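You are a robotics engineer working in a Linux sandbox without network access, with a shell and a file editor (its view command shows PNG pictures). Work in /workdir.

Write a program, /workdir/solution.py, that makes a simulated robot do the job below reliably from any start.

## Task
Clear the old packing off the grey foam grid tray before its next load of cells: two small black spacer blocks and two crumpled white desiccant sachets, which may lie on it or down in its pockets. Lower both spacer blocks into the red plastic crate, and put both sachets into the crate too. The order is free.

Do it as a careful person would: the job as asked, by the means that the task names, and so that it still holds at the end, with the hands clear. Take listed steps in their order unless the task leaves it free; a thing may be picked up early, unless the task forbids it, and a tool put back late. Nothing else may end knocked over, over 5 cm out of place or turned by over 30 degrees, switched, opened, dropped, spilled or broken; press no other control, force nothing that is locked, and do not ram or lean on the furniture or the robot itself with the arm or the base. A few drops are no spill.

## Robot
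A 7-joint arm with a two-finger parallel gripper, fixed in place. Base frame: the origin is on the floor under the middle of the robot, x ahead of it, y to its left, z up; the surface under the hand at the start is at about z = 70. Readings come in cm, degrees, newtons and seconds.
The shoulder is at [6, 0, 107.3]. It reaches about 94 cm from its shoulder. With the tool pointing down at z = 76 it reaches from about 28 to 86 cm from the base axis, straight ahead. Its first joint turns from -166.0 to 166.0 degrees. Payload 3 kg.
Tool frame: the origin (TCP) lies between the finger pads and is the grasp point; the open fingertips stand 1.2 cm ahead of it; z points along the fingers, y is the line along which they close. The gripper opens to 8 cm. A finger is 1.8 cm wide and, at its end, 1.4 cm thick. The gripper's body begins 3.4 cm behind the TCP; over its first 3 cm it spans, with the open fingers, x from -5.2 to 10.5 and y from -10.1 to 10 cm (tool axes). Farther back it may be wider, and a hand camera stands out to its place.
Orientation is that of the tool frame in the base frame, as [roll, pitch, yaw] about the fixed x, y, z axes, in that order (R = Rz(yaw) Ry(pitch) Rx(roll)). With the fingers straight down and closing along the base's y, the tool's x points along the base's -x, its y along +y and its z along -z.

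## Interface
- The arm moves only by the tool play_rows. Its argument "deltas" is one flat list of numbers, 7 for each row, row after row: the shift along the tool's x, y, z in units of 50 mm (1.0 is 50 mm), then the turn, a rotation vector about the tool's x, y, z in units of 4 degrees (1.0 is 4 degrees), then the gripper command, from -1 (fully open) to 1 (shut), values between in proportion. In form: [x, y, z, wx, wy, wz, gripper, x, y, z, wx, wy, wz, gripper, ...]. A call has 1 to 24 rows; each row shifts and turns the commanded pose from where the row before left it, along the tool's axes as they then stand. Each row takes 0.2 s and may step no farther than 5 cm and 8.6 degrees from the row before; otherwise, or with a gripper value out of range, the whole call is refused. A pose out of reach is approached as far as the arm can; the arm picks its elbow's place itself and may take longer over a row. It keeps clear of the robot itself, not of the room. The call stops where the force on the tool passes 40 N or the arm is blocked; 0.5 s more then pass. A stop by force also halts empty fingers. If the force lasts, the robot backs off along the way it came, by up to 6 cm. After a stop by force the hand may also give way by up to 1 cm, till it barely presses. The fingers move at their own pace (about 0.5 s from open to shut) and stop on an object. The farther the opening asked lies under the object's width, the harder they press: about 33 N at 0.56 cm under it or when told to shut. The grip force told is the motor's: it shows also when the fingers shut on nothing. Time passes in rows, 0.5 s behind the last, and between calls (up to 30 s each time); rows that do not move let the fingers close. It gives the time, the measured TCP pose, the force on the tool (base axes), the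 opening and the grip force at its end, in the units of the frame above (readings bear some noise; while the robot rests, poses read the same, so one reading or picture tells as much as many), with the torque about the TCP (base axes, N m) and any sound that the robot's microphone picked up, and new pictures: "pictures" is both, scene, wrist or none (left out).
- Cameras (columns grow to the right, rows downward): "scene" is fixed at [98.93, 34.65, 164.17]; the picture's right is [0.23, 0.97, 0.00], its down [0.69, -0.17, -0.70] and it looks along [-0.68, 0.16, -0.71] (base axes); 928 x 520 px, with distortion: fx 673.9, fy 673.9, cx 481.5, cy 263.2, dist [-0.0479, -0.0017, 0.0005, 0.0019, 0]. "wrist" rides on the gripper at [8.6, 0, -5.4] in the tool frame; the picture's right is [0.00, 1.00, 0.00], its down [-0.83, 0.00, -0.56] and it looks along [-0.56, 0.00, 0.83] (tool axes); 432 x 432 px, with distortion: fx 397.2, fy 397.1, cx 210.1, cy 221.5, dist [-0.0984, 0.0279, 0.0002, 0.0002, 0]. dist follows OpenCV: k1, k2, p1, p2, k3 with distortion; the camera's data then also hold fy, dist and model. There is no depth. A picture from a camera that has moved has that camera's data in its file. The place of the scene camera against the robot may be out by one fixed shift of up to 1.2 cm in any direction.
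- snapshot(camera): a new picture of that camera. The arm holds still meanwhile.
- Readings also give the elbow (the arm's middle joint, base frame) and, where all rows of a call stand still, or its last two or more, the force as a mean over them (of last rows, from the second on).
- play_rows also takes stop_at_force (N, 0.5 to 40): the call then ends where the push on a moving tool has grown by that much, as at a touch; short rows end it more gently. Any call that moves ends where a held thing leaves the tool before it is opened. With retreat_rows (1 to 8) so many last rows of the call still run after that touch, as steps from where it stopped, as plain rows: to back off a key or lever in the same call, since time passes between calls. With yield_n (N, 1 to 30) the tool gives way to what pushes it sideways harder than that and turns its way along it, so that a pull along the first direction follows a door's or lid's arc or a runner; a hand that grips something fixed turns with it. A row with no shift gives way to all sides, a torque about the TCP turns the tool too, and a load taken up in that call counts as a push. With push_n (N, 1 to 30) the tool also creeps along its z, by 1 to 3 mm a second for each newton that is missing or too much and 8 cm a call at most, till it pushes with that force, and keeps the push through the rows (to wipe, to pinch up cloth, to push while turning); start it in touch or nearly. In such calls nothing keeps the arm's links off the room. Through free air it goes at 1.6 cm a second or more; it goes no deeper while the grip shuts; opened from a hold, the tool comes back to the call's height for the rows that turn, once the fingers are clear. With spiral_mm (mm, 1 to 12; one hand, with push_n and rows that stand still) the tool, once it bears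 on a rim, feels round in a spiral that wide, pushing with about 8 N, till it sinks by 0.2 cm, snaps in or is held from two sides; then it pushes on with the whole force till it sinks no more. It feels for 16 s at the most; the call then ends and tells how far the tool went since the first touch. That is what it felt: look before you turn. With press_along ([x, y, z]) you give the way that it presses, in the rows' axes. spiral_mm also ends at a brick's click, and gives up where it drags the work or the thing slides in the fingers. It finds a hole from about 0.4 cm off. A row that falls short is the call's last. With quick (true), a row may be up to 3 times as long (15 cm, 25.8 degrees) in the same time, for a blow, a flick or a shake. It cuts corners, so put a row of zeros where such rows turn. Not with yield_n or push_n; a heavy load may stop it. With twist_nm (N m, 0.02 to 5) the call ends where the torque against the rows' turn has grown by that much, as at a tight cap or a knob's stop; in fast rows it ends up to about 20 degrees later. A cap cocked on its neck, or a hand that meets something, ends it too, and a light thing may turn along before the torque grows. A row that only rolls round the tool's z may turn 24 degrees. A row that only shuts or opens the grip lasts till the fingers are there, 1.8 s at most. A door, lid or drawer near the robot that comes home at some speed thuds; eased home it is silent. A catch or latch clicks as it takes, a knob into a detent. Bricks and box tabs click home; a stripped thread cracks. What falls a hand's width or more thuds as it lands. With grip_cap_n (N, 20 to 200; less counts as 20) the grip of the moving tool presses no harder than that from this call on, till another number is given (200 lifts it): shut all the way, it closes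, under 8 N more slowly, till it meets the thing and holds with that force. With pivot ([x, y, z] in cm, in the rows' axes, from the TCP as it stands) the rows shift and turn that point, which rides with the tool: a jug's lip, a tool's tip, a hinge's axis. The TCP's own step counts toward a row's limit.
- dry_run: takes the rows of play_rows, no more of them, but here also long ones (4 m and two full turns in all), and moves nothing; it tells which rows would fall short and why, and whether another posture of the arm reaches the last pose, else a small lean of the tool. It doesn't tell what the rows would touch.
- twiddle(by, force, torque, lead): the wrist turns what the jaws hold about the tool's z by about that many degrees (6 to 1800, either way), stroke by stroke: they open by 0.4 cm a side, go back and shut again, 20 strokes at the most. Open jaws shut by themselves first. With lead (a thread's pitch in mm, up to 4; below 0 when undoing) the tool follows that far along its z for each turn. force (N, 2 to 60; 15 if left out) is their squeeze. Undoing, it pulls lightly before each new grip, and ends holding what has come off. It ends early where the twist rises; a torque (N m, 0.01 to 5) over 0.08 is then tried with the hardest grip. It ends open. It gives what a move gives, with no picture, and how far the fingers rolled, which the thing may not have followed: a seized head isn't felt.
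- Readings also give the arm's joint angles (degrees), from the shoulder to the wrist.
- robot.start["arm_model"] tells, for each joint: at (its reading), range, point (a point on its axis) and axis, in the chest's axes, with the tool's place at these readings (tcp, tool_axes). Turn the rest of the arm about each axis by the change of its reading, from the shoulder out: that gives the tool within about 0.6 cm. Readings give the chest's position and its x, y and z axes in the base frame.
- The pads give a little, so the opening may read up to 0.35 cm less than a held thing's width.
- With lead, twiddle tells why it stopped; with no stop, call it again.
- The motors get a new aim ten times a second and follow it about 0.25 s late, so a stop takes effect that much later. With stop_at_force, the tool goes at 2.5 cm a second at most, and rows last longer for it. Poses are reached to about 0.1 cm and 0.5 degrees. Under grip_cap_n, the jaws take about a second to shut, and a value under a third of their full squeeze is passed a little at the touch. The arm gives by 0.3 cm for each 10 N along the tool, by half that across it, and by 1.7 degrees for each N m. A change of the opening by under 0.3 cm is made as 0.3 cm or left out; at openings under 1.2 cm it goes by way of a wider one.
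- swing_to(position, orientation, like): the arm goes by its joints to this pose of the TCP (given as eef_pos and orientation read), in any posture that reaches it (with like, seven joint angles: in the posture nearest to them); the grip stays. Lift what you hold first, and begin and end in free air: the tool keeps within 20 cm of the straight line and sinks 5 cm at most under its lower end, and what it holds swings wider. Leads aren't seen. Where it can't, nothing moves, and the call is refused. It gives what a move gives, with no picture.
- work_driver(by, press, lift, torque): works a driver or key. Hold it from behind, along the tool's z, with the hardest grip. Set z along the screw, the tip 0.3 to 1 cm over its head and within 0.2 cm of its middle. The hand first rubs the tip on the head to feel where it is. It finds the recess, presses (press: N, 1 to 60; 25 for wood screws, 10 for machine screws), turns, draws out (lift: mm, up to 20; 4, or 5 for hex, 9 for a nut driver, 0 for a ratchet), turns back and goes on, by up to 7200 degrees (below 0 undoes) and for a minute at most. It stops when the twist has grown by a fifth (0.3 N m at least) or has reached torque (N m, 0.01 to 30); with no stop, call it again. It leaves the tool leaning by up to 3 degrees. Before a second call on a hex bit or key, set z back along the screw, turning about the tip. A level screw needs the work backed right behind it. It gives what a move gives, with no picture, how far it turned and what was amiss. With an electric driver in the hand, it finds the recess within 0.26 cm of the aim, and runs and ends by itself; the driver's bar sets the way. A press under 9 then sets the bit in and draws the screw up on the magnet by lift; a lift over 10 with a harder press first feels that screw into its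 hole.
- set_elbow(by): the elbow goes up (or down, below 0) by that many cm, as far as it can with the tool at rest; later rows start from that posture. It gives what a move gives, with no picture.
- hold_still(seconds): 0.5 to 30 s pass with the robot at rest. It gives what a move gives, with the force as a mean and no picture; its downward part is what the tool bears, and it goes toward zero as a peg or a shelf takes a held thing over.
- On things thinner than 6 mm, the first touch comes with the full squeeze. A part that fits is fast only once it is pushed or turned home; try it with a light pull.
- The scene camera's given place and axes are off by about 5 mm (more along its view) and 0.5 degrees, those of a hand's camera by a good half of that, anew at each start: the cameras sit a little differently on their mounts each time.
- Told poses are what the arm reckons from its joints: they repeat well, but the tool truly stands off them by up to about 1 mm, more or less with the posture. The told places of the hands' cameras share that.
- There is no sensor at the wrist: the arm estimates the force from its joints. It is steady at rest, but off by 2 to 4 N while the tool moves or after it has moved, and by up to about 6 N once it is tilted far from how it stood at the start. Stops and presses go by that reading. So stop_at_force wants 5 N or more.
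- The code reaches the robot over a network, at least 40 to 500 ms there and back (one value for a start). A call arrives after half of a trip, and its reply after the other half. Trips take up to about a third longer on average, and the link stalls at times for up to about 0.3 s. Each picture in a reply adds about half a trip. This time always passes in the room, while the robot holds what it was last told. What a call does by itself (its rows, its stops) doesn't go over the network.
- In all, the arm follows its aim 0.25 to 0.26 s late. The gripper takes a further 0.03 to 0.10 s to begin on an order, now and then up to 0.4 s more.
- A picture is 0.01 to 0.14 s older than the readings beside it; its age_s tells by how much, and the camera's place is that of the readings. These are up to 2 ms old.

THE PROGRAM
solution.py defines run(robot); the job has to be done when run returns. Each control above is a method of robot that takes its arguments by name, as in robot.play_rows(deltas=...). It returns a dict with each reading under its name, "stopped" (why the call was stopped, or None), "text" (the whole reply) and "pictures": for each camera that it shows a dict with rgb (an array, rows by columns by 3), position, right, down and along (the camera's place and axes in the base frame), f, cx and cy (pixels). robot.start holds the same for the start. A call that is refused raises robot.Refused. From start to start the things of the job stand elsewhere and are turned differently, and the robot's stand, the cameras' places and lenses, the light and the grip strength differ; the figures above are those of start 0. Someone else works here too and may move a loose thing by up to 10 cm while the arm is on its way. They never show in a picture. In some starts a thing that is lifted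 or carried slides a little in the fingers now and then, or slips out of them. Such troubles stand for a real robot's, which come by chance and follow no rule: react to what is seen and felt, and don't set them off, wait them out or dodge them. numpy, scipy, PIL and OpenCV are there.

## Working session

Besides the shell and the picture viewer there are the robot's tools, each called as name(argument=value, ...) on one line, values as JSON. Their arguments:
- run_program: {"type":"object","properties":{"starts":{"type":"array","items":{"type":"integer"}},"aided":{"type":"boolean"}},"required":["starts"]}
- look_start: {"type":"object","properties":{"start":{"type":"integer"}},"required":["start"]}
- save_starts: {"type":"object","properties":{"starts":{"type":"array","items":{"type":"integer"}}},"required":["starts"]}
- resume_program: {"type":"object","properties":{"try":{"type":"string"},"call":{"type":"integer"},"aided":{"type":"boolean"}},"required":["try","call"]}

Start 0 reads:
t: 0.0
eef_pos: [40.69, 25.69, 125.61]
orientation: [-180.0, 0.2, 179.9]
contact_force: [0.0, 0.0, 0.0]
moment: [0.0, 0.0, 0.0]
grip_width: 8.0
gripper_force: 0.1
joint angles: [33.2, -22.4, 2.7, 114.8, 0.9, 87.5, 35.8]
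elbow: [2.09, -2.1, 139.7]
chest position: [-0.01, -0.0, 107.31]
chest axes: [[1.0, 0.0, 0.0], [0.0, 1.0, 0.0], [0.0, 0.0, 1.0]]
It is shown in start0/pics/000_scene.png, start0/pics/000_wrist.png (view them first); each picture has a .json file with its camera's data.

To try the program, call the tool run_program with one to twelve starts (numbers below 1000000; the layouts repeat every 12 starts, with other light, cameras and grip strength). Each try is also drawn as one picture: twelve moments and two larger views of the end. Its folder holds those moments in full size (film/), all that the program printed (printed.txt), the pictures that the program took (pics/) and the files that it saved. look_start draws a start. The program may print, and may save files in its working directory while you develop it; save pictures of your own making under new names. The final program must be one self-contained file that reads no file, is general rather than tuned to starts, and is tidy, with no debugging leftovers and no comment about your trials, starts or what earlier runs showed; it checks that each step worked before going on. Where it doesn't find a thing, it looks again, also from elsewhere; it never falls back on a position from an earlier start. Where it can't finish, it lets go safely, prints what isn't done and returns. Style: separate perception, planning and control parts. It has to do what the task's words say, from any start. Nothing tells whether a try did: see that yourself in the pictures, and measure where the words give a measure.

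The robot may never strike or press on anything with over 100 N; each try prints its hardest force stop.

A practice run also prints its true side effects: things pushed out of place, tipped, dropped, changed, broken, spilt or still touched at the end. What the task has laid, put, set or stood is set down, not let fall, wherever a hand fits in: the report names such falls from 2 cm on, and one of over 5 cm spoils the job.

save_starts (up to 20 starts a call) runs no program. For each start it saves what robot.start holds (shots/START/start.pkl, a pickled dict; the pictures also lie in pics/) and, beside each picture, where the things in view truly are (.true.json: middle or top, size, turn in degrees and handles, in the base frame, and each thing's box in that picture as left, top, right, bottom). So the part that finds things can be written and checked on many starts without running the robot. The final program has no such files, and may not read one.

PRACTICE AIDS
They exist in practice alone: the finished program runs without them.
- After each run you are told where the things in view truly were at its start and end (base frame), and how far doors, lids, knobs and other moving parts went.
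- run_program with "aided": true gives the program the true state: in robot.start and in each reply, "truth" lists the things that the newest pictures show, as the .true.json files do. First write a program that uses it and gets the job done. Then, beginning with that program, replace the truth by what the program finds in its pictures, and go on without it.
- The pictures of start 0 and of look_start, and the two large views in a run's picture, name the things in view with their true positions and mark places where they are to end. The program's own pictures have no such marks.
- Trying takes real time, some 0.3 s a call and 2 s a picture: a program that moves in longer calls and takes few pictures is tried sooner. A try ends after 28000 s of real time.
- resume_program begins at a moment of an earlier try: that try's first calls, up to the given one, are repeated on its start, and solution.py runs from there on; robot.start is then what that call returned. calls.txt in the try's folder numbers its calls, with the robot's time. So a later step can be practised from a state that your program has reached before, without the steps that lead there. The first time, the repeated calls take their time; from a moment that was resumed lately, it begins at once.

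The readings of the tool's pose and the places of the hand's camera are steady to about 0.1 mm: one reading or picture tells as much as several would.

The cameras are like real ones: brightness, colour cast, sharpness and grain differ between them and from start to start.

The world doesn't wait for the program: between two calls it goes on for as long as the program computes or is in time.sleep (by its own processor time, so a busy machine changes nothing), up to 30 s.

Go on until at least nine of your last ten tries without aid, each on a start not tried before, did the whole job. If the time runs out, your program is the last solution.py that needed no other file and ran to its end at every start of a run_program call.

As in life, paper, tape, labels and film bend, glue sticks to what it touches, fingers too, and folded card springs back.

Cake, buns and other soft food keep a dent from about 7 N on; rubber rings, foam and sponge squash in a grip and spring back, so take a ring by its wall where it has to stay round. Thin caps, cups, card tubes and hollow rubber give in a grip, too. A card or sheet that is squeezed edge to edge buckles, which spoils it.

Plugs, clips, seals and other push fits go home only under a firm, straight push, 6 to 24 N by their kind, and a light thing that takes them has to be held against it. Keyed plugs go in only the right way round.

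```bash
cd /workdir; ls -laR . | head -50; cat start0/pics/*.json; nproc; python3 -V; python3 -c "import cv2, numpy, scipy; print(cv2.__version__, numpy.__version__, scipy.__version__)"
```

```text
.:
total 16
drwxr-xr-x  4 agent agent 4096 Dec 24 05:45 .
drwxr-xr-x 22 root  root  4096 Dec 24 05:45 ..
drwxr-xr-x  2 agent agent 4096 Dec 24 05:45 pics
drwxr-xr-x  3 agent agent 4096 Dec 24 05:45 start0

./pics:
total 8
drwxr-xr-x 2 agent agent 4096 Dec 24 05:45 .
drwxr-xr-x 4 agent agent 4096 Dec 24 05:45 ..

./start0:
total 12
drwxr-xr-x 3 agent agent 4096 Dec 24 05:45 .
drwxr-xr-x 4 agent agent 4096 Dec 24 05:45 ..
drwxr-xr-x 2 agent agent 4096 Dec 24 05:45 pics

./start0/pics:
total 1040
drwxr-xr-x 2 agent agent   4096 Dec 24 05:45 .
drwxr-xr-x 3 agent agent   4096 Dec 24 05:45 ..
-rw-r--r-- 1 agent agent    271 Jan  1  1970 000_scene.json
-rw-r--r-- 1 agent agent 781544 Jan  1  1970 000_scene.png
-rw-r--r-- 1 agent agent    271 Jan  1  1970 000_wrist.json
-rw-r--r-- 1 agent agent 263210 Jan  1  1970 000_wrist.png
{"position": [98.93, 34.65, 164.17], "right": [0.2338, 0.9723, 0.0], "down": [0.6903, -0.166, -0.7043], "along": [-0.6847, 0.1646, -0.71], "f": 673.9, "cx": 481.5, "cy": 263.2, "fy": 673.9, "dist": [-0.0479, -0.0017, 0.0005, 0.0019, 0], "model": "radial", "age_s": 0.064}{"position": [32.06, 25.76, 130.97], "right": [0.002, 1.0, 0.0006], "down": [0.8243, -0.0021, 0.5661], "along": [0.5662, -0.0006, -0.8243], "f": 397.2, "cx": 210.1, "cy": 221.5, "fy": 397.1, "dist": [-0.0984, 0.0279, 0.0002, 0.0002, 0], "model": "radial", "age_s": 0.045}2
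Python 3.13.15
4.12.0 2.3.5 1.16.1
```

View /workdir/start0/pics/000_scene.png

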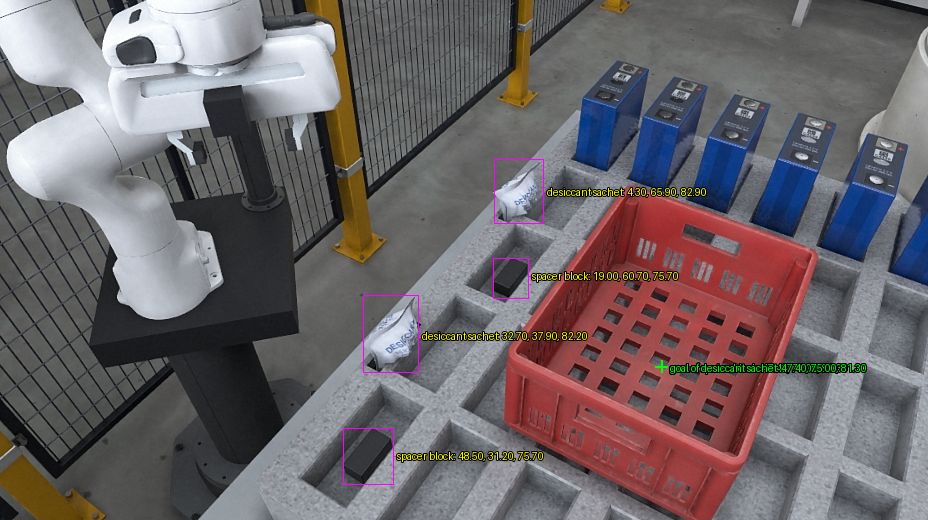

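View /workdir/start0/pics/000_wrist.png

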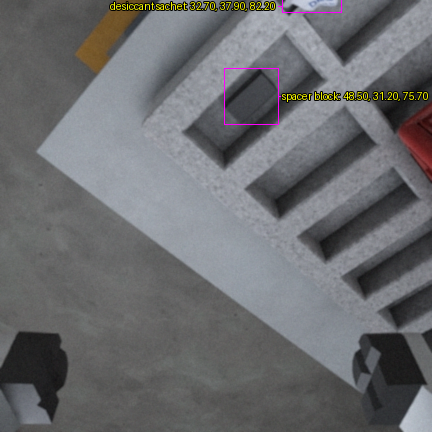

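save_starts(starts=[0,1,2,3,4,5,6,7,8,9,10,11,12,13,14,15,16,17,18,19])

```text
shots/0: start.pkl, pics/000_scene.true.json, pics/000_wrist.true.json
shots/1: start.pkl, pics/000_scene.true.json, pics/000_wrist.true.json
shots/2: start.pkl, pics/000_scene.true.json, pics/000_wrist.true.json
shots/3: start.pkl, pics/000_scene.true.json, pics/000_wrist.true.json
shots/4: start.pkl, pics/000_scene.true.json, pics/000_wrist.true.json
shots/5: start.pkl, pics/000_scene.true.json, pics/000_wrist.true.json
shots/6: start.pkl, pics/000_scene.true.json, pics/000_wrist.true.json
shots/7: start.pkl, pics/000_scene.true.json, pics/000_wrist.true.json
shots/8: start.pkl, pics/000_scene.true.json, pics/000_wrist.true.json
shots/9: start.pkl, pics/000_scene.true.json, pics/000_wrist.true.json
shots/10: start.pkl, pics/000_scene.true.json, pics/000_wrist.true.json
shots/11: start.pkl, pics/000_scene.true.json, pics/000_wrist.true.json
shots/12: start.pkl, pics/000_scene.true.json, pics/000_wrist.true.json
shots/13: start.pkl, pics/000_scene.true.json, pics/000_wrist.true.json
shots/14: start.pkl, pics/000_scene.true.json, pics/000_wrist.true.json
shots/15: start.pkl, pics/000_scene.true.json, pics/000_wrist.true.json
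shots/16: start.pkl, pics/000_scene.true.json, pics/000_wrist.true.json
shots/17: start.pkl, pics/000_scene.true.json, pics/000_wrist.true.json
shots/18: start.pkl, pics/000_scene.true.json, pics/000_wrist.true.json
shots/19: start.pkl, pics/000_scene.true.json, pics/000_wrist.true.json
```

```bash
cd /workdir; ls shots/0 shots/0/pics; cat shots/0/pics/*.true.json; python3 -c "
import pickle
s=pickle.load(open('shots/0/start.pkl','rb'))
for k,v in s.items():
    if k=='pictures':
        for c,p in v.items(): print(c,{a:(b if a!='rgb' else b.shape) for a,b in p.items()})
    else: print(k,v)
"
```

```text
shots/0:
pics
start.pkl

shots/0/pics:
000_scene.json
000_scene.png
000_scene.true.json
000_wrist.json
000_wrist.png
000_wrist.true.json
{"time_s": 0.0, "things": [{"name": "spacer block", "centre": [19.0, 60.7, 75.7], "size": [3.5, 7.0, 2.7], "yaw": 45.0, "tilt": 0, "foot_top_z": [74.4, 77.1], "box": [493, 258, 528, 298]}, {"name": "reject crate", "top": [47.4, 75.0, 81.3], "size": [36.2, 26.2], "yaw": 135.0}, {"name": "spacer block", "centre": [48.5, 31.2, 75.7], "size": [3.5, 7.0, 2.7], "yaw": 45.0, "tilt": 0, "foot_top_z": [74.4, 77.1], "box": [343, 428, 393, 484]}, {"name": "desiccant sachet", "centre": [32.7, 37.9, 82.2], "size": [7.5, 11.4, 8.6], "yaw": 45.0, "tilt": 0, "foot_top_z": [77.9, 86.5], "box": [363, 295, 418, 372]}, {"name": "desiccant sachet", "centre": [4.3, 65.9, 82.9], "size": [7.1, 11.4, 10.0], "yaw": 45.0, "tilt": 0, "foot_top_z": [77.9, 87.9], "box": [494, 159, 543, 223]}]}{"time_s": 0.0, "things": [{"name": "spacer block", "centre": [19.0, 60.7, 75.7], "size": [3.5, 7.0, 2.7], "yaw": 45.0, "tilt": 0, "foot_top_z": [74.4, 77.1]}, {"name": "reject crate", "top": [47.4, 75.0, 81.3], "size": [36.2, 26.2], "yaw": 135.0}, {"name": "spacer block", "centre":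 [48.5, 31.2, 75.7], "size": [3.5, 7.0, 2.7], "yaw": 45.0, "tilt": 0, "foot_top_z": [74.4, 77.1], "box": [224, 68, 278, 124]}, {"name": "desiccant sachet", "centre": [32.7, 37.9, 82.2], "size": [7.5, 11.4, 8.6], "yaw": 45.0, "tilt": 0, "foot_top_z": [77.9, 86.5], "box": [282, -7, 341, 12]}, {"name": "desiccant sachet", "centre": [4.3, 65.9, 82.9], "size": [7.1, 11.4, 10.0], "yaw": 45.0, "tilt": 0, "foot_top_z": [77.9, 87.9]}]}stopped None
text t: 0.0
eef_pos: [40.69, 25.69, 125.61]
orientation: [-180.0, 0.2, 179.9]
contact_force: [0.0, 0.0, 0.0]
moment: [0.0, 0.0, 0.0]
grip_width: 8.0
gripper_force: 0.1
joint angles: [33.2, -22.4, 2.7, 114.8, 0.9, 87.5, 35.8]
elbow: [2.09, -2.1, 139.7]
chest position: [-0.01, -0.0, 107.31]
chest axes: [[1.0, 0.0, 0.0], [0.0, 1.0, 0.0], [0.0, 0.0, 1.0]]
t 0.0
eef_pos [40.69, 25.69, 125.61]
orientation [-180.0, 0.2, 179.9]
contact_force [0.0, 0.0, 0.0]
moment [0.0, 0.0, 0.0]
grip_width 8.0
gripper_force 0.1
joint angles [33.2, -22.4, 2.7, 114.8, 0.9, 87.5, 35.8]
elbow [2.09, -2.1, 139.7]
chest position [-0.01, -0.0, 107.31]
chest axes [[1.0, 0.0, 0.0], [0.0, 1.0, 0.0], [0.0, 0.0, 1.0]]
scene {'position': array([ 98.93,  34.65, 164.17]), 'right': array([0.2338, 0.9723, 0.    ]), 'down': array([ 0.6903, -0.166 , -0.7043]), 'along': array([-0.6847,  0.1646, -0.71  ]), 'f': 673.9, 'cx': 481.5, 'cy': 263.2, 'fy': 673.9, 'dist': array([-0.0479, -0.0017,  0.0005,  0.0019,  0.    ]), 'model': 'radial', 'age_s': 0.064, 'rgb': (520, 928, 3)}
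wrist {'position': array([ 32.06,  25.76, 130.97]), 'right': array([2.e-03, 1.e+00, 6.e-04]), 'down': array([ 0.8243, -0.0021,  0.5661]), 'along': array([ 5.662e-01, -6.000e-04, -8.243e-01]), 'f': 397.2, 'cx': 210.1, 'cy': 221.5, 'fy': 397.1, 'dist': array([-0.0984,  0.0279,  0.0002,  0.0002,  0.    ]), 'model': 'radial', 'age_s': 0.045, 'rgb': (432, 432, 3)}
arm_model {'at': [33.15, -22.39, 2.71, 114.75, 0.89, 87.5, 35.75], 'range': [[-164.0, 164.0], [-99.0, 99.0], [-164.0, 164.0], [6.0, 174.0], [-164.0, 164.0], [-33.0, 179.0], [-209.0, 119.0]], 'point': [[6.0, 0.0, 0.0], [6.0, 0.0, 0.0], [-4.08, -6.58, 29.22], [2.09, -2.09, 32.36], [33.47, 20.58, 39.0], [33.47, 20.58, 39.0], [40.66, 25.69, 28.32]], 'axis': [[0.0, 0.0, 1.0], [-0.5468, 0.8372, 0.0], [-0.3189, -0.2083, 0.9246], [-0.5829, 0.8124, -0.018], [0.8122, 0.5819, -0.0417], [-0.5824, 0.8129, -0.0024], [0.0031, -0.0008, -1.0]], 'slides': [False, False, False, False, False, False, False], 'tcp': [40.69, 25.69, 18.32], 'tool_axes': [[-1.0, 0.0022, -0.0031], [0.0022, 1.0, -0.0008], [0.0031, -0.0008, -1.0]]}
```

```bash
cd /workdir; mkdir -p dev; cat > dev/mont.py <<'E'
import pickle,cv2,numpy as np
for g in range(3):
    ims=[]
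    for i in range(g*4,g*4+4):
        s=pickle.load(open(f'shots/{i}/start.pkl','rb'))
        im=s['pictures']['scene']['rgb'][:,:,::-1].copy()
        cv2.putText(im,str(i),(10,30),0,1,(0,255,0),2)
        ims.append(im)
    cv2.imwrite(f'dev/m{g}.png',np.vstack([np.hstack(ims[:2]),np.hstack(ims[2:])]))
ims=[]
for i in range(12):
    s=pickle.load(open(f'shots/{i}/start.pkl','rb'))
    im=s['pictures']['wrist']['rgb'][:,:,::-1].copy()
    cv2.putText(im,str(i),(10,30),0,1,(0,255,0),2)
    ims.append(im)
cv2.imwrite('dev/mw.png',np.vstack([np.hstack(ims[k:k+4]) for k in (0,4,8)]))
E
python3 dev/mont.py
```

```text
(no output)
```

View /workdir/dev/m0.png

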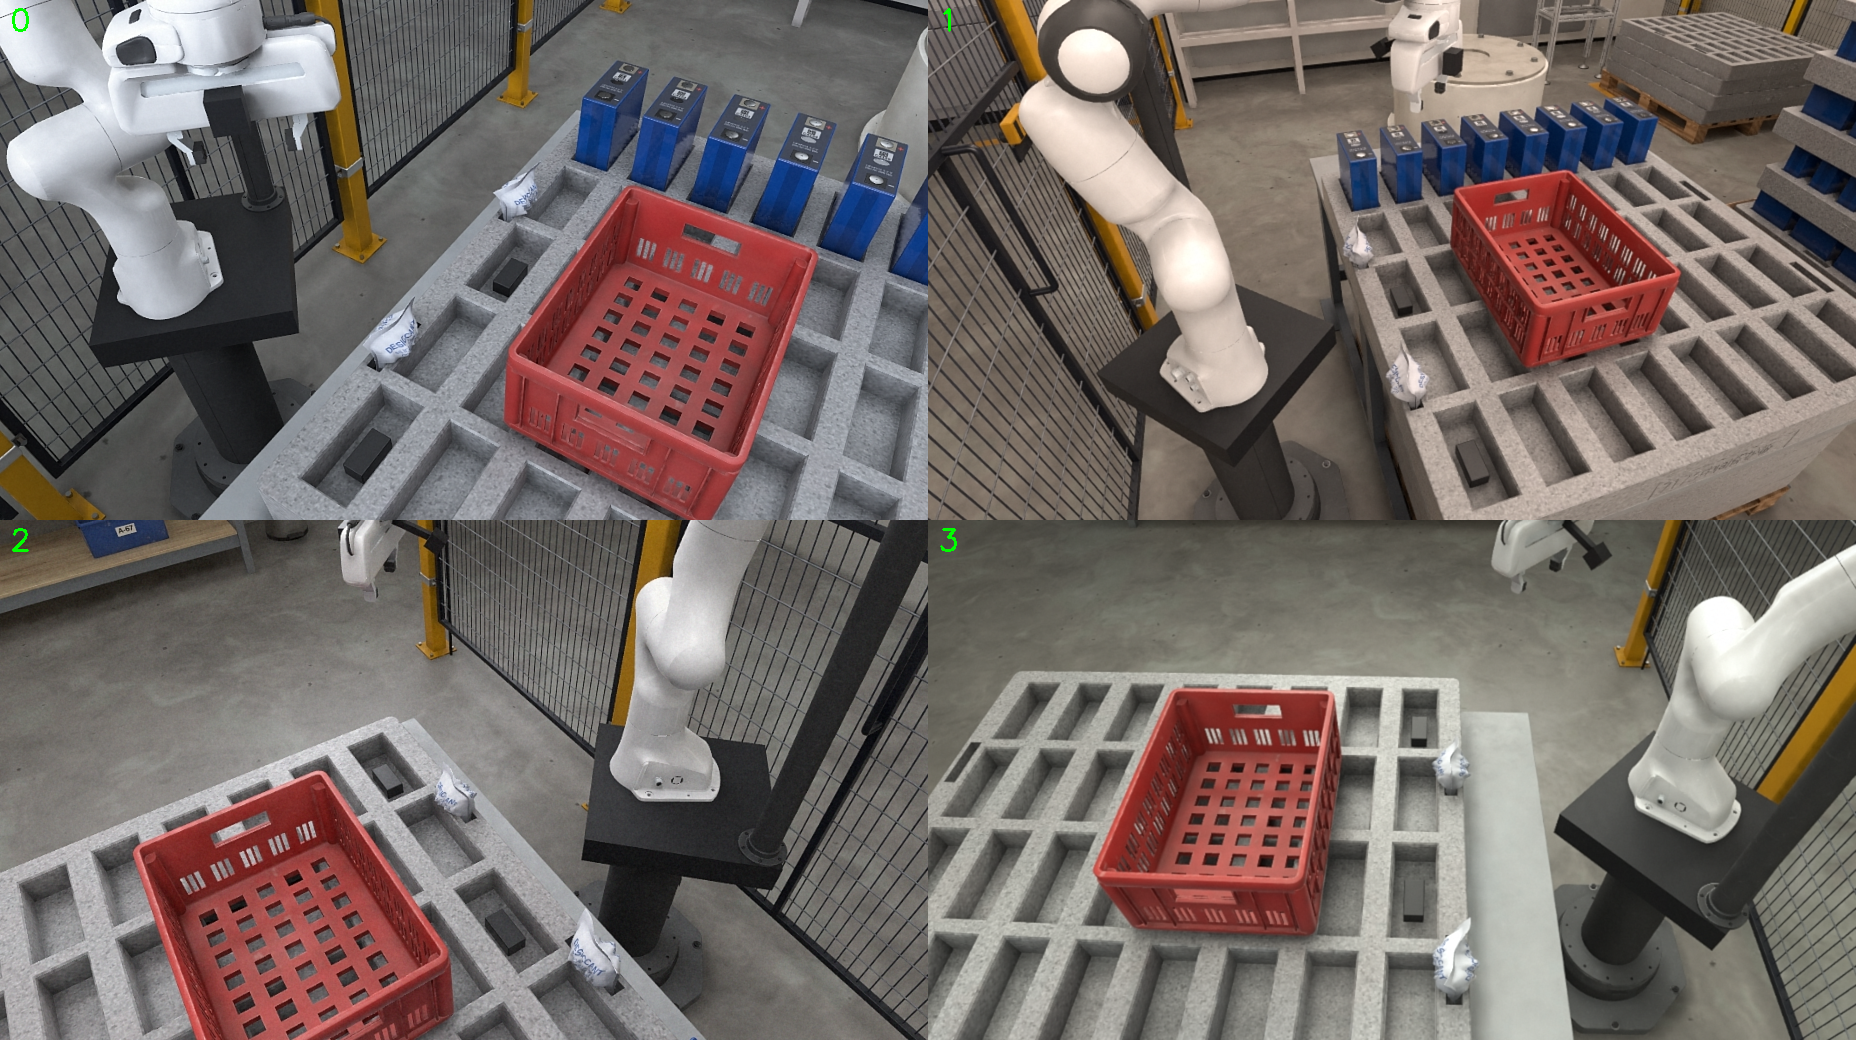

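View /workdir/dev/m1.png

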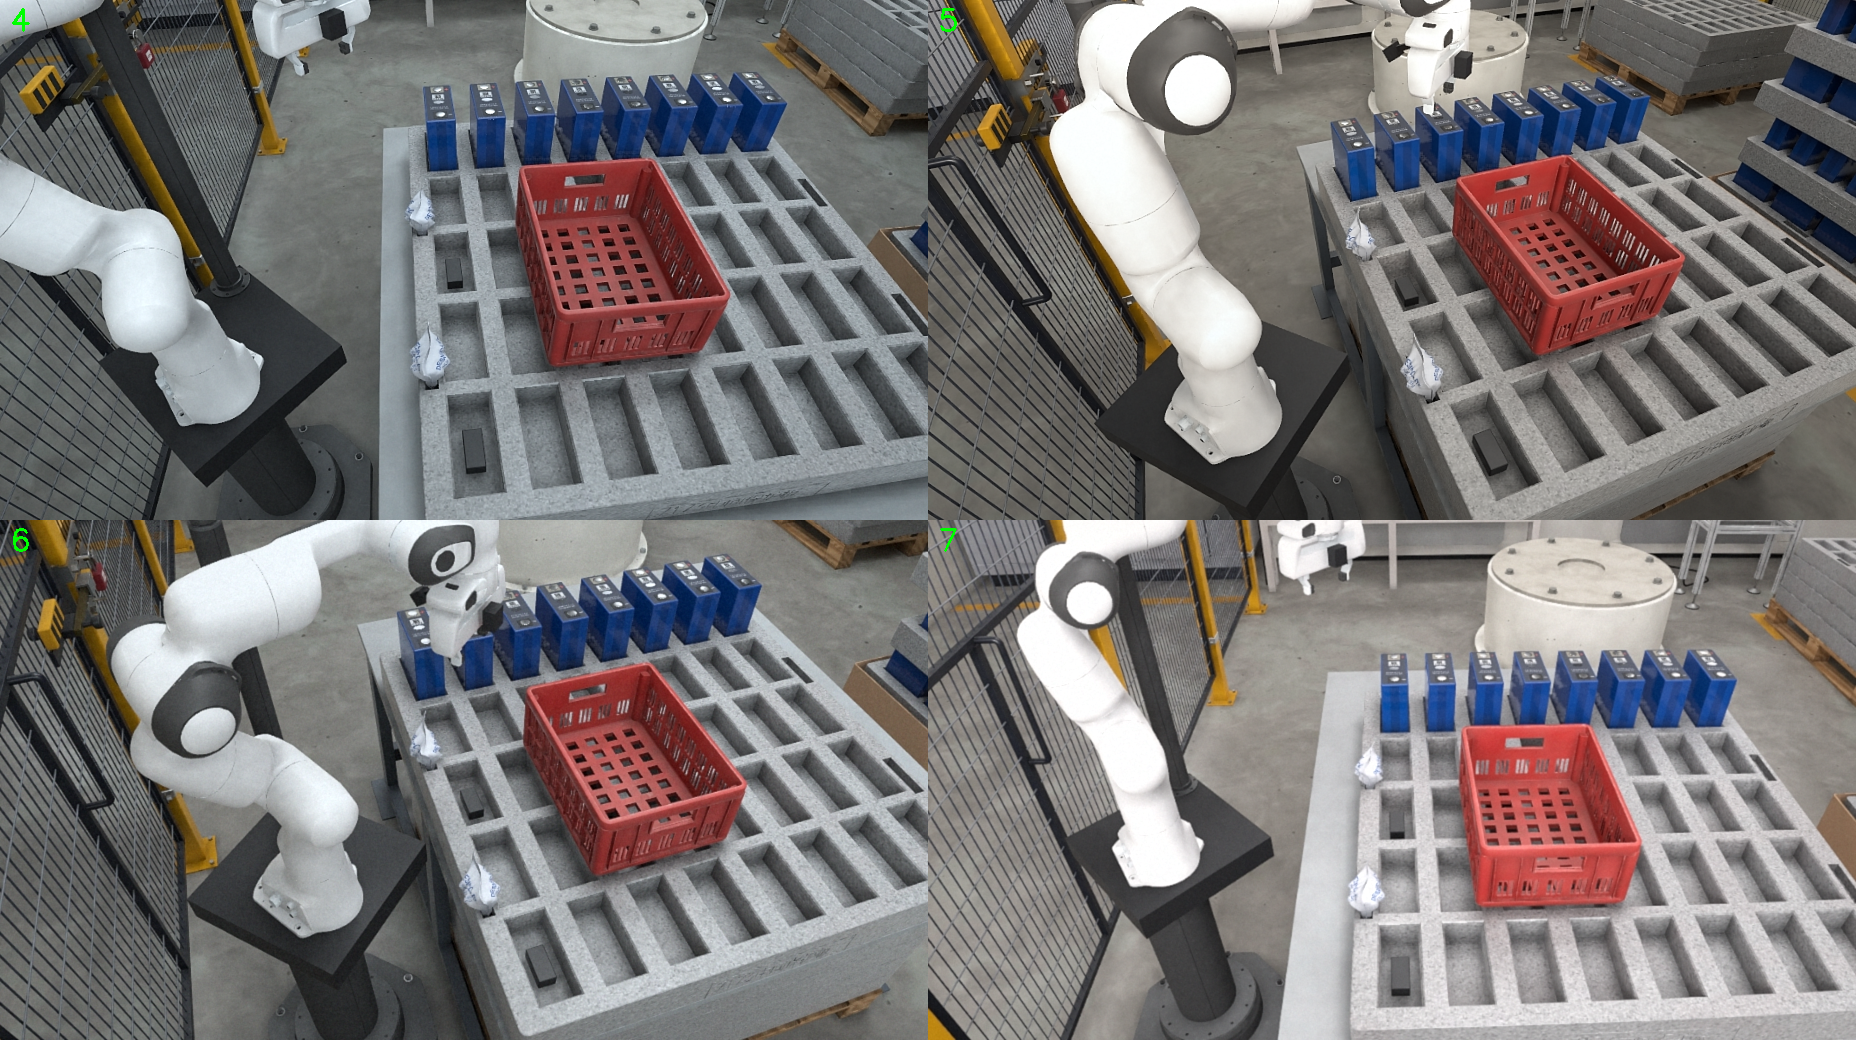

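View /workdir/dev/m2.png

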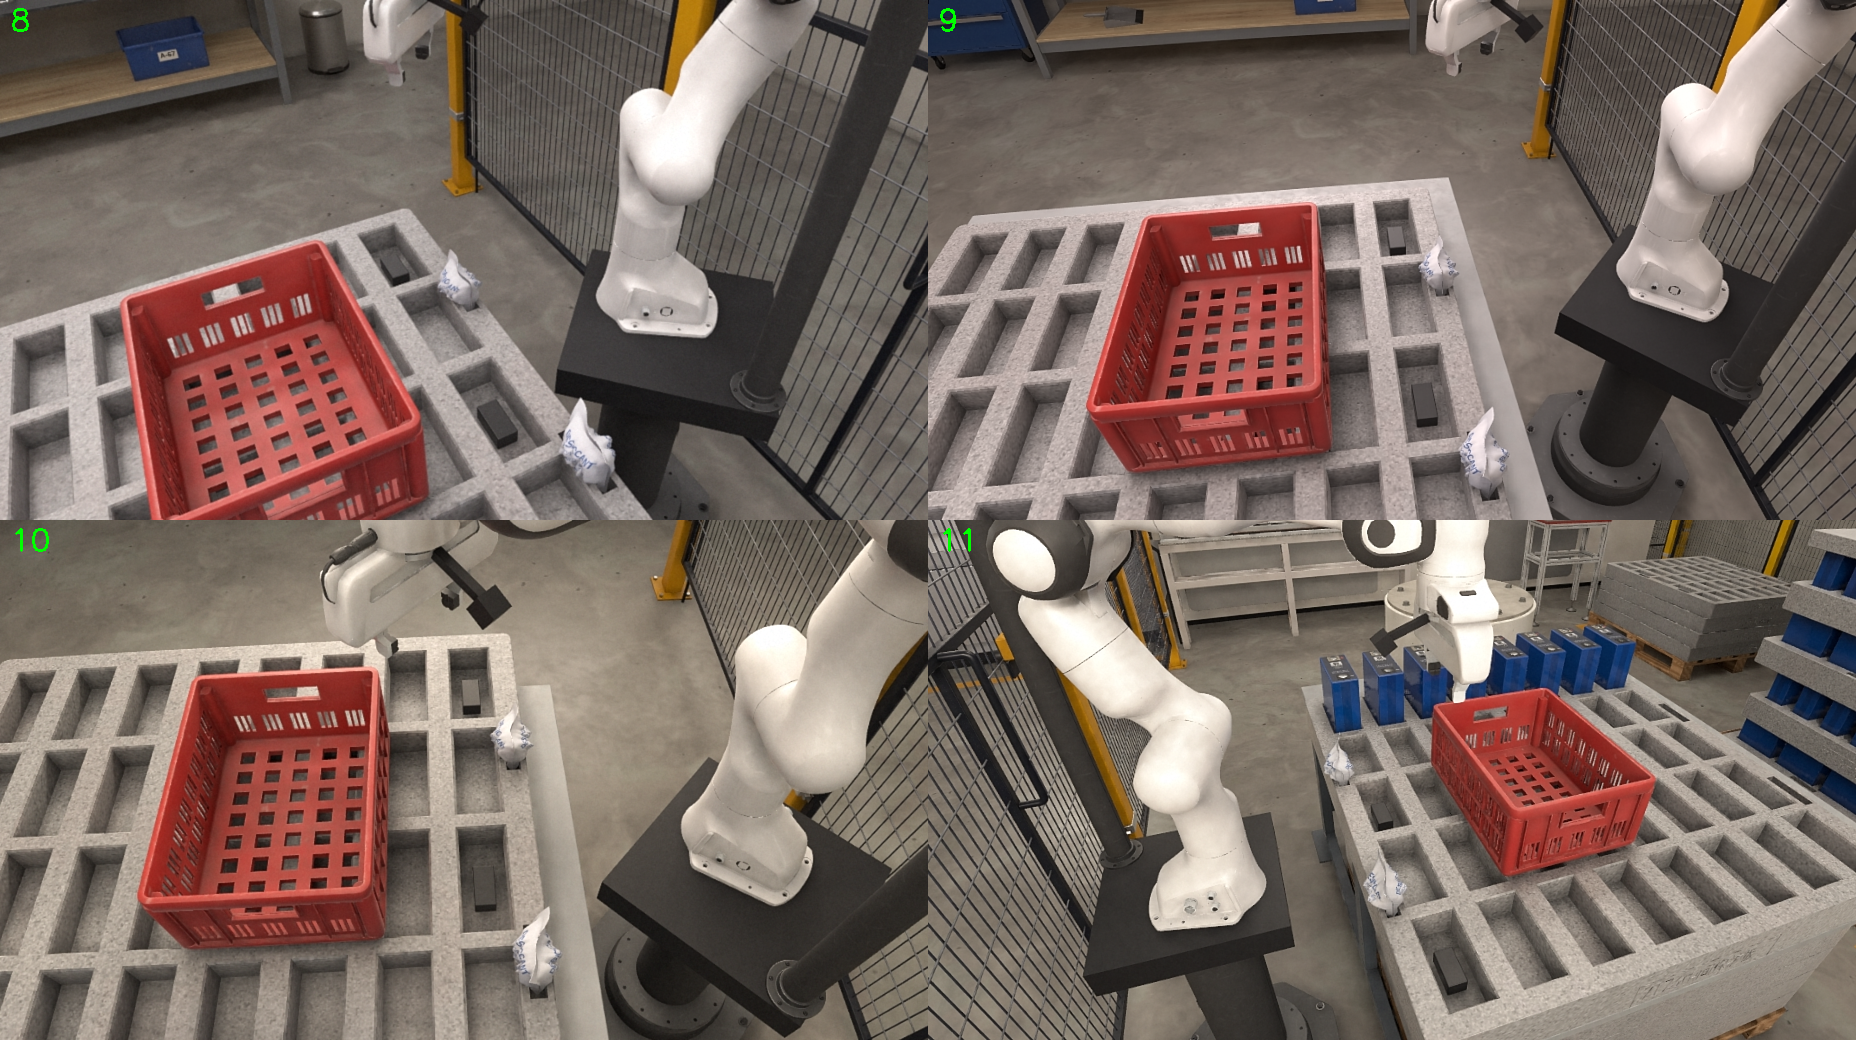

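View /workdir/dev/mw.png

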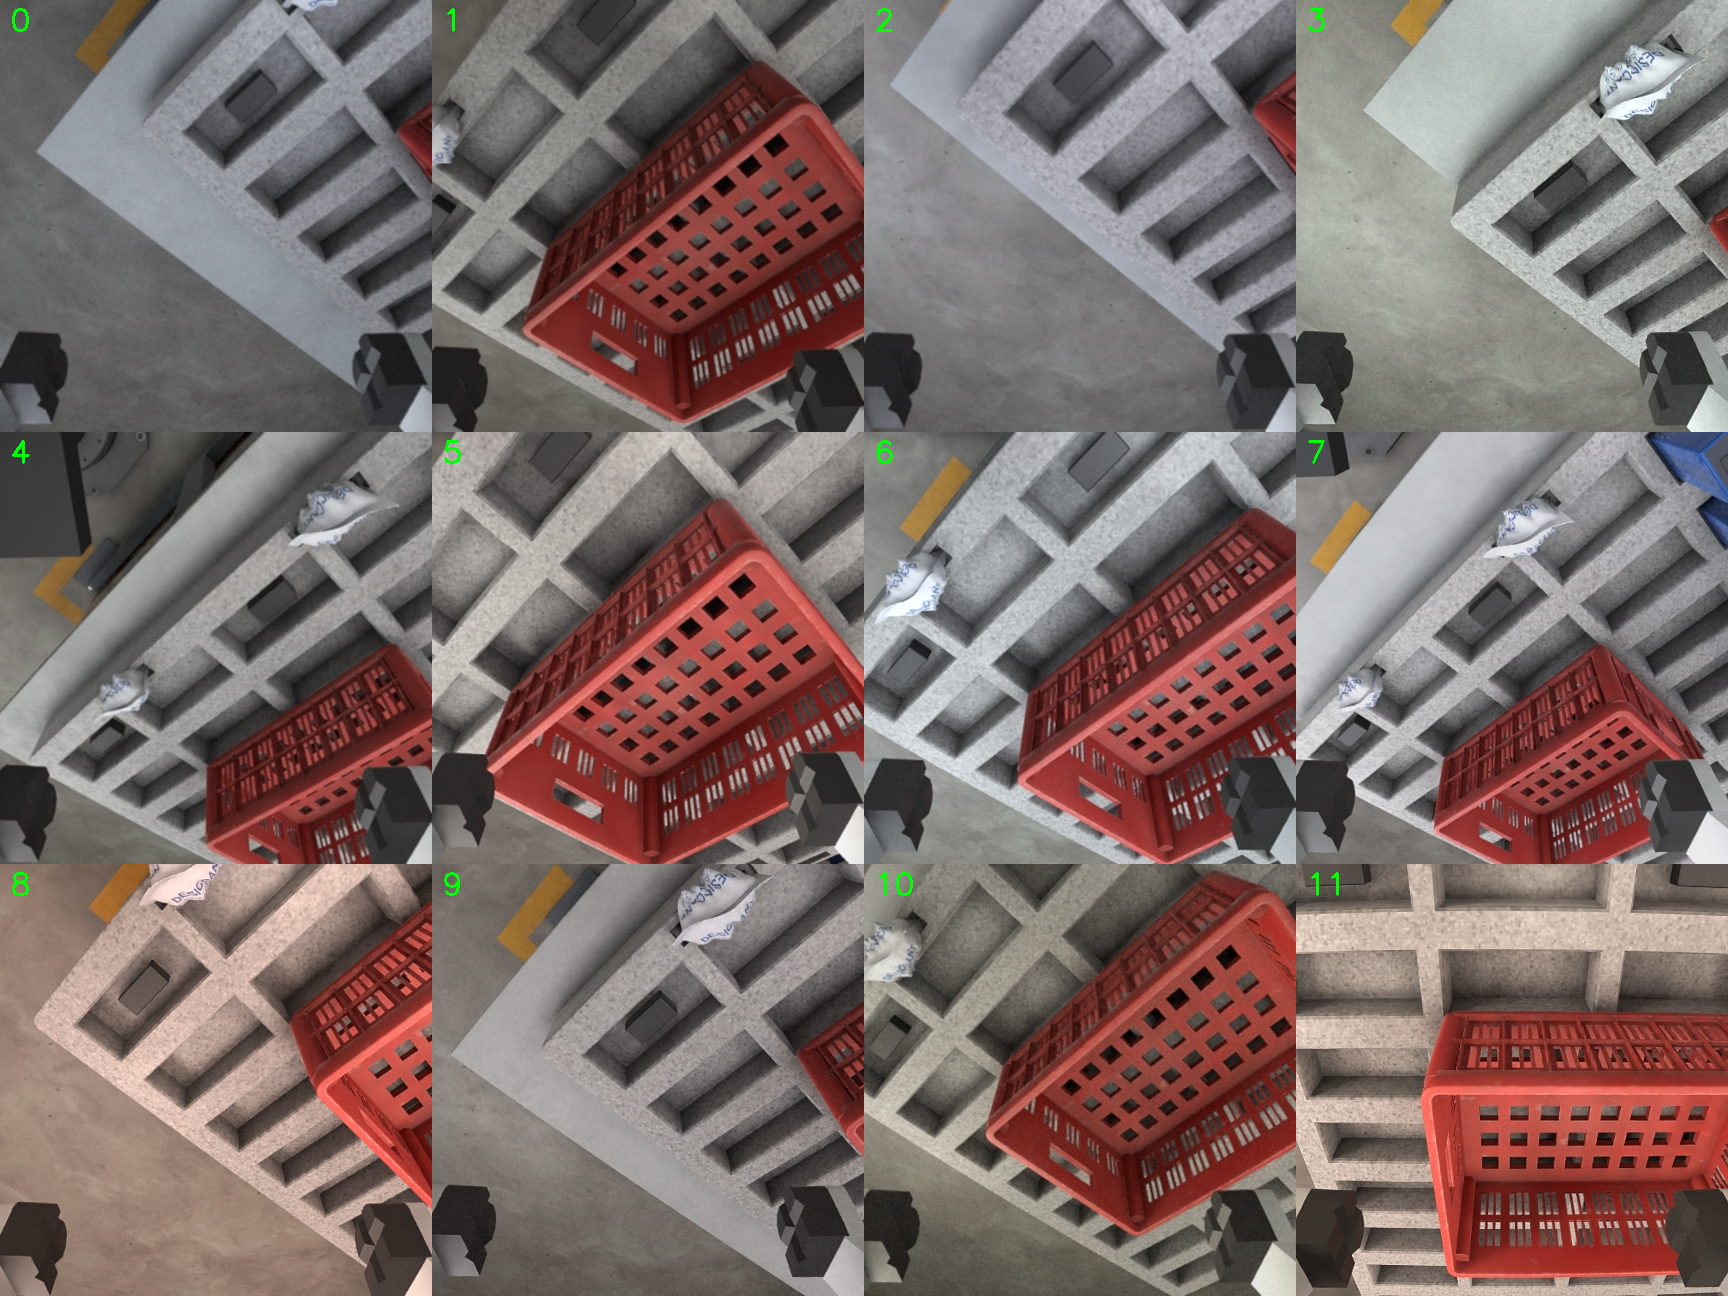

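```bash
cd /workdir; python3 -c "
import json,pickle
for i in range(20):
    t=json.load(open(f'shots/{i}/pics/000_scene.true.json'))['things']
    s=pickle.load(open(f'shots/{i}/start.pkl','rb'))
    print(i,s['eef_pos'],s['orientation'],s['pictures']['scene']['position'],s['pictures']['scene']['f'],s['pictures']['wrist']['f'],s['chest position'])
    for x in sorted(t,key=lambda x:x['name']): print('   ',x['name'][:8],x.get('centre',x.get('top')),x['size'],x['yaw'],x.get('tilt'),x.get('foot_top_z'),'' if 'box' in x else 'NOBOX')
"
```

```text
0 [40.69, 25.69, 125.61] [-180.0, 0.2, 179.9] [ 98.93  34.65 164.17] 673.9 397.2 [-0.01, -0.0, 107.31]
    desiccan [32.7, 37.9, 82.2] [7.5, 11.4, 8.6] 45.0 0 [77.9, 86.5] 
    desiccan [4.3, 65.9, 82.9] [7.1, 11.4, 10.0] 45.0 0 [77.9, 87.9] 
    reject c [47.4, 75.0, 81.3] [36.2, 26.2] 135.0 None None NOBOX
    spacer b [19.0, 60.7, 75.7] [3.5, 7.0, 2.7] 45.0 0 [74.4, 77.1] 
    spacer b [48.5, 31.2, 75.7] [3.5, 7.0, 2.7] 45.0 0 [74.4, 77.1] 
1 [30.34, 38.1, 123.44] [-180.0, 0.0, 180.0] [ 67.17 -39.98 157.04] 504.4 397.2 [0.01, -0.02, 107.3]
    desiccan [40.4, 11.0, 82.2] [7.5, 11.4, 8.6] 45.0 0 [77.9, 86.5] 
    desiccan [12.1, 39.0, 82.9] [7.1, 11.4, 10.0] 45.0 0 [77.9, 87.9] 
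    reject c [55.2, 48.1, 81.3] [36.2, 26.2] 135.0 None None NOBOX
    spacer b [26.8, 33.8, 75.7] [3.5, 7.0, 2.7] 45.0 0 [74.4, 77.1] 
    spacer b [56.3, 4.3, 75.7] [3.5, 7.0, 2.7] 45.0 0 [74.4, 77.1] 
2 [53.38, 14.94, 120.1] [-179.9, 0.0, -179.8] [ 19.21 101.04 168.2 ] 650.8 397.2 [0.01, -0.0, 107.3]
    desiccan [40.9, 22.5, 82.2] [7.5, 11.4, 8.6] 45.0 0 [77.9, 86.5] 
    desiccan [12.6, 50.5, 82.9] [7.1, 11.4, 10.0] 45.0 0 [77.9, 87.9] 
    reject c [55.6, 59.6, 81.3] [36.2, 26.2] 135.0 None None NOBOX
    spacer b [27.3, 45.4, 75.7] [3.5, 7.0, 2.7] 45.0 0 [74.4, 77.1] 
    spacer b [56.7, 15.9, 75.7] [3.5, 7.0, 2.7] 45.0 0 [74.4, 77.1] 
3 [32.7, 19.46, 118.53] [-180.0, 0.0, 179.9] [-15.48  91.82 167.76] 593.6 397.2 [0.01, -0.01, 107.3]
    desiccan [34.9, 33.8, 82.2] [7.5, 11.4, 8.6] 45.0 0 [77.9, 86.5] 
    desiccan [6.6, 61.8, 82.9] [7.1, 11.4, 10.0] 45.0 0 [77.9, 87.9] 
    reject c [49.7, 70.8, 81.3] [36.2, 26.2] 135.0 None None NOBOX
    spacer b [21.3, 56.6, 75.7] [3.5, 7.0, 2.7] 45.0 0 [74.4, 77.1] 
    spacer b [50.7, 27.1, 75.7] [3.5, 7.0, 2.7] 45.0 0 [74.4, 77.1] 
4 [3.83, 40.86, 124.95] [180.0, 0.0, -180.0] [ 75.13  -9.27 164.85] 530.0 397.2 [-0.01, 0.01, 107.31]
    desiccan [36.2, 27.3, 82.2] [7.5, 11.4, 8.6] 45.0 0 [77.9, 86.5] 
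    desiccan [7.9, 55.3, 82.9] [7.1, 11.4, 10.0] 45.0 0 [77.9, 87.9] 
    reject c [50.9, 64.3, 81.3] [36.2, 26.2] 135.0 None None NOBOX
    spacer b [22.5, 50.1, 75.7] [3.5, 7.0, 2.7] 45.0 0 [74.4, 77.1] 
    spacer b [52.0, 20.6, 75.7] [3.5, 7.0, 2.7] 45.0 0 [74.4, 77.1] 
5 [23.27, 50.97, 119.84] [179.9, 0.0, 179.9] [ 54.46 -31.14 160.45] 500.8 397.2 [-0.01, -0.01, 107.3]
    desiccan [34.3, 19.0, 82.2] [7.5, 11.4, 8.6] 45.0 0 [77.9, 86.5] 
    desiccan [6.0, 47.0, 82.9] [7.1, 11.4, 10.0] 45.0 0 [77.9, 87.9] 
    reject c [49.0, 56.1, 81.3] [36.2, 26.2] 135.0 None None NOBOX
    reject c [49.0, 56.1, 88.6] [40.0, 30.0, 17.0] 135.0 0 [80.1, 97.1] 
    spacer b [20.6, 41.8, 75.7] [3.5, 7.0, 2.7] 45.0 0 [74.4, 77.1] 
    spacer b [50.1, 12.3, 75.7] [3.5, 7.0, 2.7] 45.0 0 [74.4, 77.1] 
6 [22.45, 31.76, 121.55] [-180.0, 0.1, 180.0] [ 67.21 -54.27 191.26] 689.6 397.2 [-0.01, 0.01, 107.31]
    desiccan [34.3, 11.9, 82.2] [7.5, 11.4, 8.6] 45.0 0 [77.9, 86.5] 
    desiccan [6.0, 39.9, 82.9] [7.1, 11.4, 10.0] 45.0 0 [77.9, 87.9] 
    reject c [49.0, 49.0, 81.3] [36.2, 26.2] 135.0 None None NOBOX
    spacer b [20.6, 34.8, 75.7] [3.5, 7.0, 2.7] 45.0 0 [74.4, 77.1] 
    spacer b [50.1, 5.3, 75.7] [3.5, 7.0, 2.7] 45.0 0 [74.4, 77.1] 
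7 [15.15, 46.09, 129.27] [179.9, 0.0, 180.0] [117.13 -35.45 179.97] 646.0 397.2 [0.0, 0.02, 107.28]
    desiccan [50.3, 20.9, 82.2] [7.5, 11.4, 8.6] 45.0 0 [77.9, 86.5] 
    desiccan [22.0, 48.9, 82.9] [7.1, 11.4, 10.0] 45.0 0 [77.9, 87.9] 
    reject c [65.1, 58.0, 81.3] [36.2, 26.2] 135.0 None None NOBOX
    spacer b [36.7, 43.7, 75.7] [3.5, 7.0, 2.7] 45.0 0 [74.4, 77.1] 
    spacer b [66.2, 14.3, 75.7] [3.5, 7.0, 2.7] 45.0 0 [74.4, 77.1] 
8 [41.29, 16.6, 123.29] [180.0, 0.0, 180.0] [  6.61  98.11 158.88] 662.0 397.2 [-0.0, -0.0, 107.31]
    desiccan [36.2, 13.8, 82.2] [7.5, 11.4, 8.6] 45.0 0 [77.9, 86.5] 
    desiccan [7.9, 41.8, 82.9] [7.1, 11.4, 10.0] 45.0 0 [77.9, 87.9] 
    reject c [50.9, 50.9, 81.3] [36.2, 26.2] 135.0 None None NOBOX
    spacer b [22.5, 36.7, 75.7] [3.5, 7.0, 2.7] 45.0 0 [74.4, 77.1] 
    spacer b [52.0, 7.2, 75.7] [3.5, 7.0, 2.7] 45.0 0 [74.4, 77.1] 
9 [38.88, 24.73, 121.21] [-180.0, 0.0, 180.0] [ -8.99 103.33 161.48] 593.5 397.2 [-0.01, -0.01, 107.31]
    desiccan [37.8, 32.7, 82.2] [7.5, 11.4, 8.6] 45.0 0 [77.9, 86.5] 
    desiccan [9.5, 60.7, 82.9] [7.1, 11.4, 10.0] 45.0 0 [77.9, 87.9] 
    reject c [52.5, 69.8, 81.3] [36.2, 26.2] 135.0 None None NOBOX
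    spacer b [24.2, 55.5, 75.7] [3.5, 7.0, 2.7] 45.0 0 [74.4, 77.1] 
    spacer b [53.6, 26.1, 75.7] [3.5, 7.0, 2.7] 45.0 0 [74.4, 77.1] 
10 [37.9, 36.57, 127.66] [-179.9, 0.0, -180.0] [ -0.72  71.51 172.98] 659.8 397.2 [0.01, -0.02, 107.29]
    desiccan [43.3, 13.1, 82.2] [7.5, 11.4, 8.6] 45.0 0 [77.9, 86.5] 
    desiccan [14.9, 41.1, 82.9] [7.1, 11.4, 10.0] 45.0 0 [77.9, 87.9] 
    reject c [58.0, 50.2, 81.3] [36.2, 26.2] 135.0 None None NOBOX
    spacer b [29.6, 36.0, 75.7] [3.5, 7.0, 2.7] 45.0 0 [74.4, 77.1] 
    spacer b [59.1, 6.5, 75.7] [3.5, 7.0, 2.7] 45.0 0 [74.4, 77.1] 
11 [45.07, -12.37, 119.42] [-180.0, -0.1, 180.0] [ 18.6  -75.17 151.42] 505.1 397.2 [-0.01, -0.02, 107.29]
    desiccan [34.1, -15.8, 82.2] [7.5, 11.4, 8.6] 0.0 0 [77.9, 86.5] 
    desiccan [33.8, 24.0, 82.9] [7.1, 11.4, 10.0] 0.0 0 [77.9, 87.9] 
    reject c [70.7, 0.0, 81.3] [36.2, 26.2] 90.0 None None NOBOX
    reject c [70.7, 0.0, 88.6] [40.0, 30.0, 17.0] 90.0 0 [80.1, 97.1] 
    spacer b [40.6, 10.0, 75.7] [3.5, 7.0, 2.7] 0.0 0 [74.4, 77.1] 
    spacer b [40.6, -31.7, 75.7] [3.5, 7.0, 2.7] 0.0 0 [74.4, 77.1] 
12 [-11.26, 47.19, 119.09] [180.0, 0.1, -179.9] [ 91.31  23.91 167.37] 551.7 397.2 [0.01, 0.01, 107.31]
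    desiccan [32.7, 37.9, 82.2] [7.5, 11.4, 8.6] 45.0 0 [77.9, 86.5] 
    desiccan [4.3, 65.9, 82.9] [7.1, 11.4, 10.0] 45.0 0 [77.9, 87.9] 
    reject c [47.4, 75.0, 81.3] [36.2, 26.2] 135.0 None None NOBOX
    spacer b [19.0, 60.7, 75.7] [3.5, 7.0, 2.7] 45.0 0 [74.4, 77.1] 
    spacer b [48.5, 31.2, 75.7] [3.5, 7.0, 2.7] 45.0 0 [74.4, 77.1] 
13 [17.62, 50.52, 121.55] [180.0, 0.0, -180.0] [ 92.44 -23.99 156.48] 525.2 397.2 [-0.0, -0.01, 107.3]
    battery  [-2.7, 63.4, 84.7] [7.2, 17.4, 20.7] 45.0 0 [74.4, 95.1] 
    battery  [6.1, 72.1, 84.7] [7.2, 17.4, 20.7] 45.0 0 [74.4, 95.1] 
    desiccan [40.4, 11.0, 82.2] [7.5, 11.4, 8.6] 45.0 0 [77.9, 86.5] 
    desiccan [12.1, 39.0, 82.9] [7.1, 11.4, 10.0] 45.0 0 [77.9, 87.9] 
    reject c [55.2, 48.1, 81.3] [36.2, 26.2] 135.0 None None NOBOX
    spacer b [26.8, 33.8, 75.7] [3.5, 7.0, 2.7] 45.0 0 [74.4, 77.1] 
    spacer b [56.3, 4.4, 75.7] [3.5, 7.0, 2.7] 45.0 0 [74.4, 77.1] 
14 [49.04, 8.21, 121.83] [-180.0, 0.0, 179.9] [118.37  19.28 145.91] 603.5 397.2 [0.0, -0.01, 107.28]
    desiccan [40.9, 22.5, 82.2] [7.5, 11.4, 8.6] 45.0 0 [77.9, 86.5] 
    desiccan [12.6, 50.5, 82.9] [7.1, 11.4, 10.0] 45.0 0 [77.9, 87.9] 
    reject c [55.7, 59.6, 81.3] [36.2, 26.2] 135.0 None None NOBOX
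    spacer b [27.3, 45.4, 75.7] [3.5, 7.0, 2.7] 45.0 0 [74.4, 77.1] 
    spacer b [56.8, 15.9, 75.7] [3.5, 7.0, 2.7] 45.0 0 [74.4, 77.1] 
15 [38.96, 14.7, 119.56] [180.0, -0.1, 180.0] [ 89.78  49.62 176.52] 689.6 397.2 [-0.01, 0.02, 107.31]
    desiccan [34.9, 33.8, 82.2] [7.5, 11.4, 8.6] 45.0 0 [77.9, 86.5] 
    desiccan [6.6, 61.8, 82.9] [7.1, 11.4, 10.0] 45.0 0 [77.9, 87.9] 
    reject c [49.7, 70.8, 81.3] [36.2, 26.2] 135.0 None None NOBOX
    spacer b [21.3, 56.6, 75.7] [3.5, 7.0, 2.7] 45.0 0 [74.4, 77.1] 
    spacer b [50.7, 27.1, 75.7] [3.5, 7.0, 2.7] 45.0 0 [74.4, 77.1] 
16 [44.71, 26.03, 122.62] [180.0, 0.0, 180.0] [  4.01 108.91 160.43] 635.5 397.2 [-0.0, 0.0, 107.31]
    desiccan [36.2, 27.3, 82.2] [7.5, 11.4, 8.6] 45.0 0 [77.9, 86.5] 
    desiccan [7.9, 55.3, 82.9] [7.1, 11.4, 10.0] 45.0 0 [77.9, 87.9] 
    reject c [50.9, 64.3, 81.3] [36.2, 26.2] 135.0 None None NOBOX
    spacer b [22.5, 50.1, 75.7] [3.5, 7.0, 2.7] 45.0 0 [74.4, 77.1] 
    spacer b [52.0, 20.6, 75.7] [3.5, 7.0, 2.7] 45.0 0 [74.4, 77.1] 
17 [37.03, 8.87, 119.68] [180.0, 0.0, -180.0] [ 23.58 132.93 184.72] 689.6 397.2 [-0.0, -0.01, 107.29]
    desiccan [34.3, 19.0, 82.2] [7.5, 11.4, 8.6] 45.0 0 [77.9, 86.5] 
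    desiccan [6.0, 47.0, 82.9] [7.1, 11.4, 10.0] 45.0 0 [77.9, 87.9] 
    reject c [49.0, 56.1, 81.3] [36.2, 26.2] 135.0 None None NOBOX
    spacer b [20.6, 41.8, 75.7] [3.5, 7.0, 2.7] 45.0 0 [74.4, 77.1] 
    spacer b [50.1, 12.3, 75.7] [3.5, 7.0, 2.7] 45.0 0 [74.4, 77.1] 
18 [20.67, 44.86, 123.92] [-180.0, 0.0, 179.9] [ 86.34 -25.55 153.27] 526.9 397.2 [-0.01, 0.0, 107.31]
    desiccan [34.3, 11.9, 82.2] [7.5, 11.4, 8.6] 45.0 0 [77.9, 86.5] 
    desiccan [6.0, 39.9, 82.9] [7.1, 11.4, 10.0] 45.0 0 [77.9, 87.9] 
    reject c [49.0, 49.0, 81.3] [36.2, 26.2] 135.0 None None NOBOX
    spacer b [20.6, 34.8, 75.7] [3.5, 7.0, 2.7] 45.0 0 [74.4, 77.1] 
    spacer b [50.1, 5.3, 75.7] [3.5, 7.0, 2.7] 45.0 0 [74.4, 77.1] 
19 [36.72, 17.67, 120.65] [-180.0, -0.1, 180.0] [-17.33  77.38 151.55] 559.2 397.2 [0.01, -0.01, 107.29]
    desiccan [50.3, 20.9, 82.2] [7.5, 11.4, 8.6] 45.0 0 [77.9, 86.5] 
    desiccan [22.0, 48.9, 82.9] [7.1, 11.4, 10.0] 45.0 0 [77.9, 87.9] 
    reject c [65.1, 58.0, 81.3] [36.2, 26.2] 135.0 None None NOBOX
    spacer b [36.7, 43.7, 75.7] [3.5, 7.0, 2.7] 45.0 0 [74.4, 77.1] 
    spacer b [66.2, 14.3, 75.7] [3.5, 7.0, 2.7] 45.0 0 [74.4, 77.1] 
```

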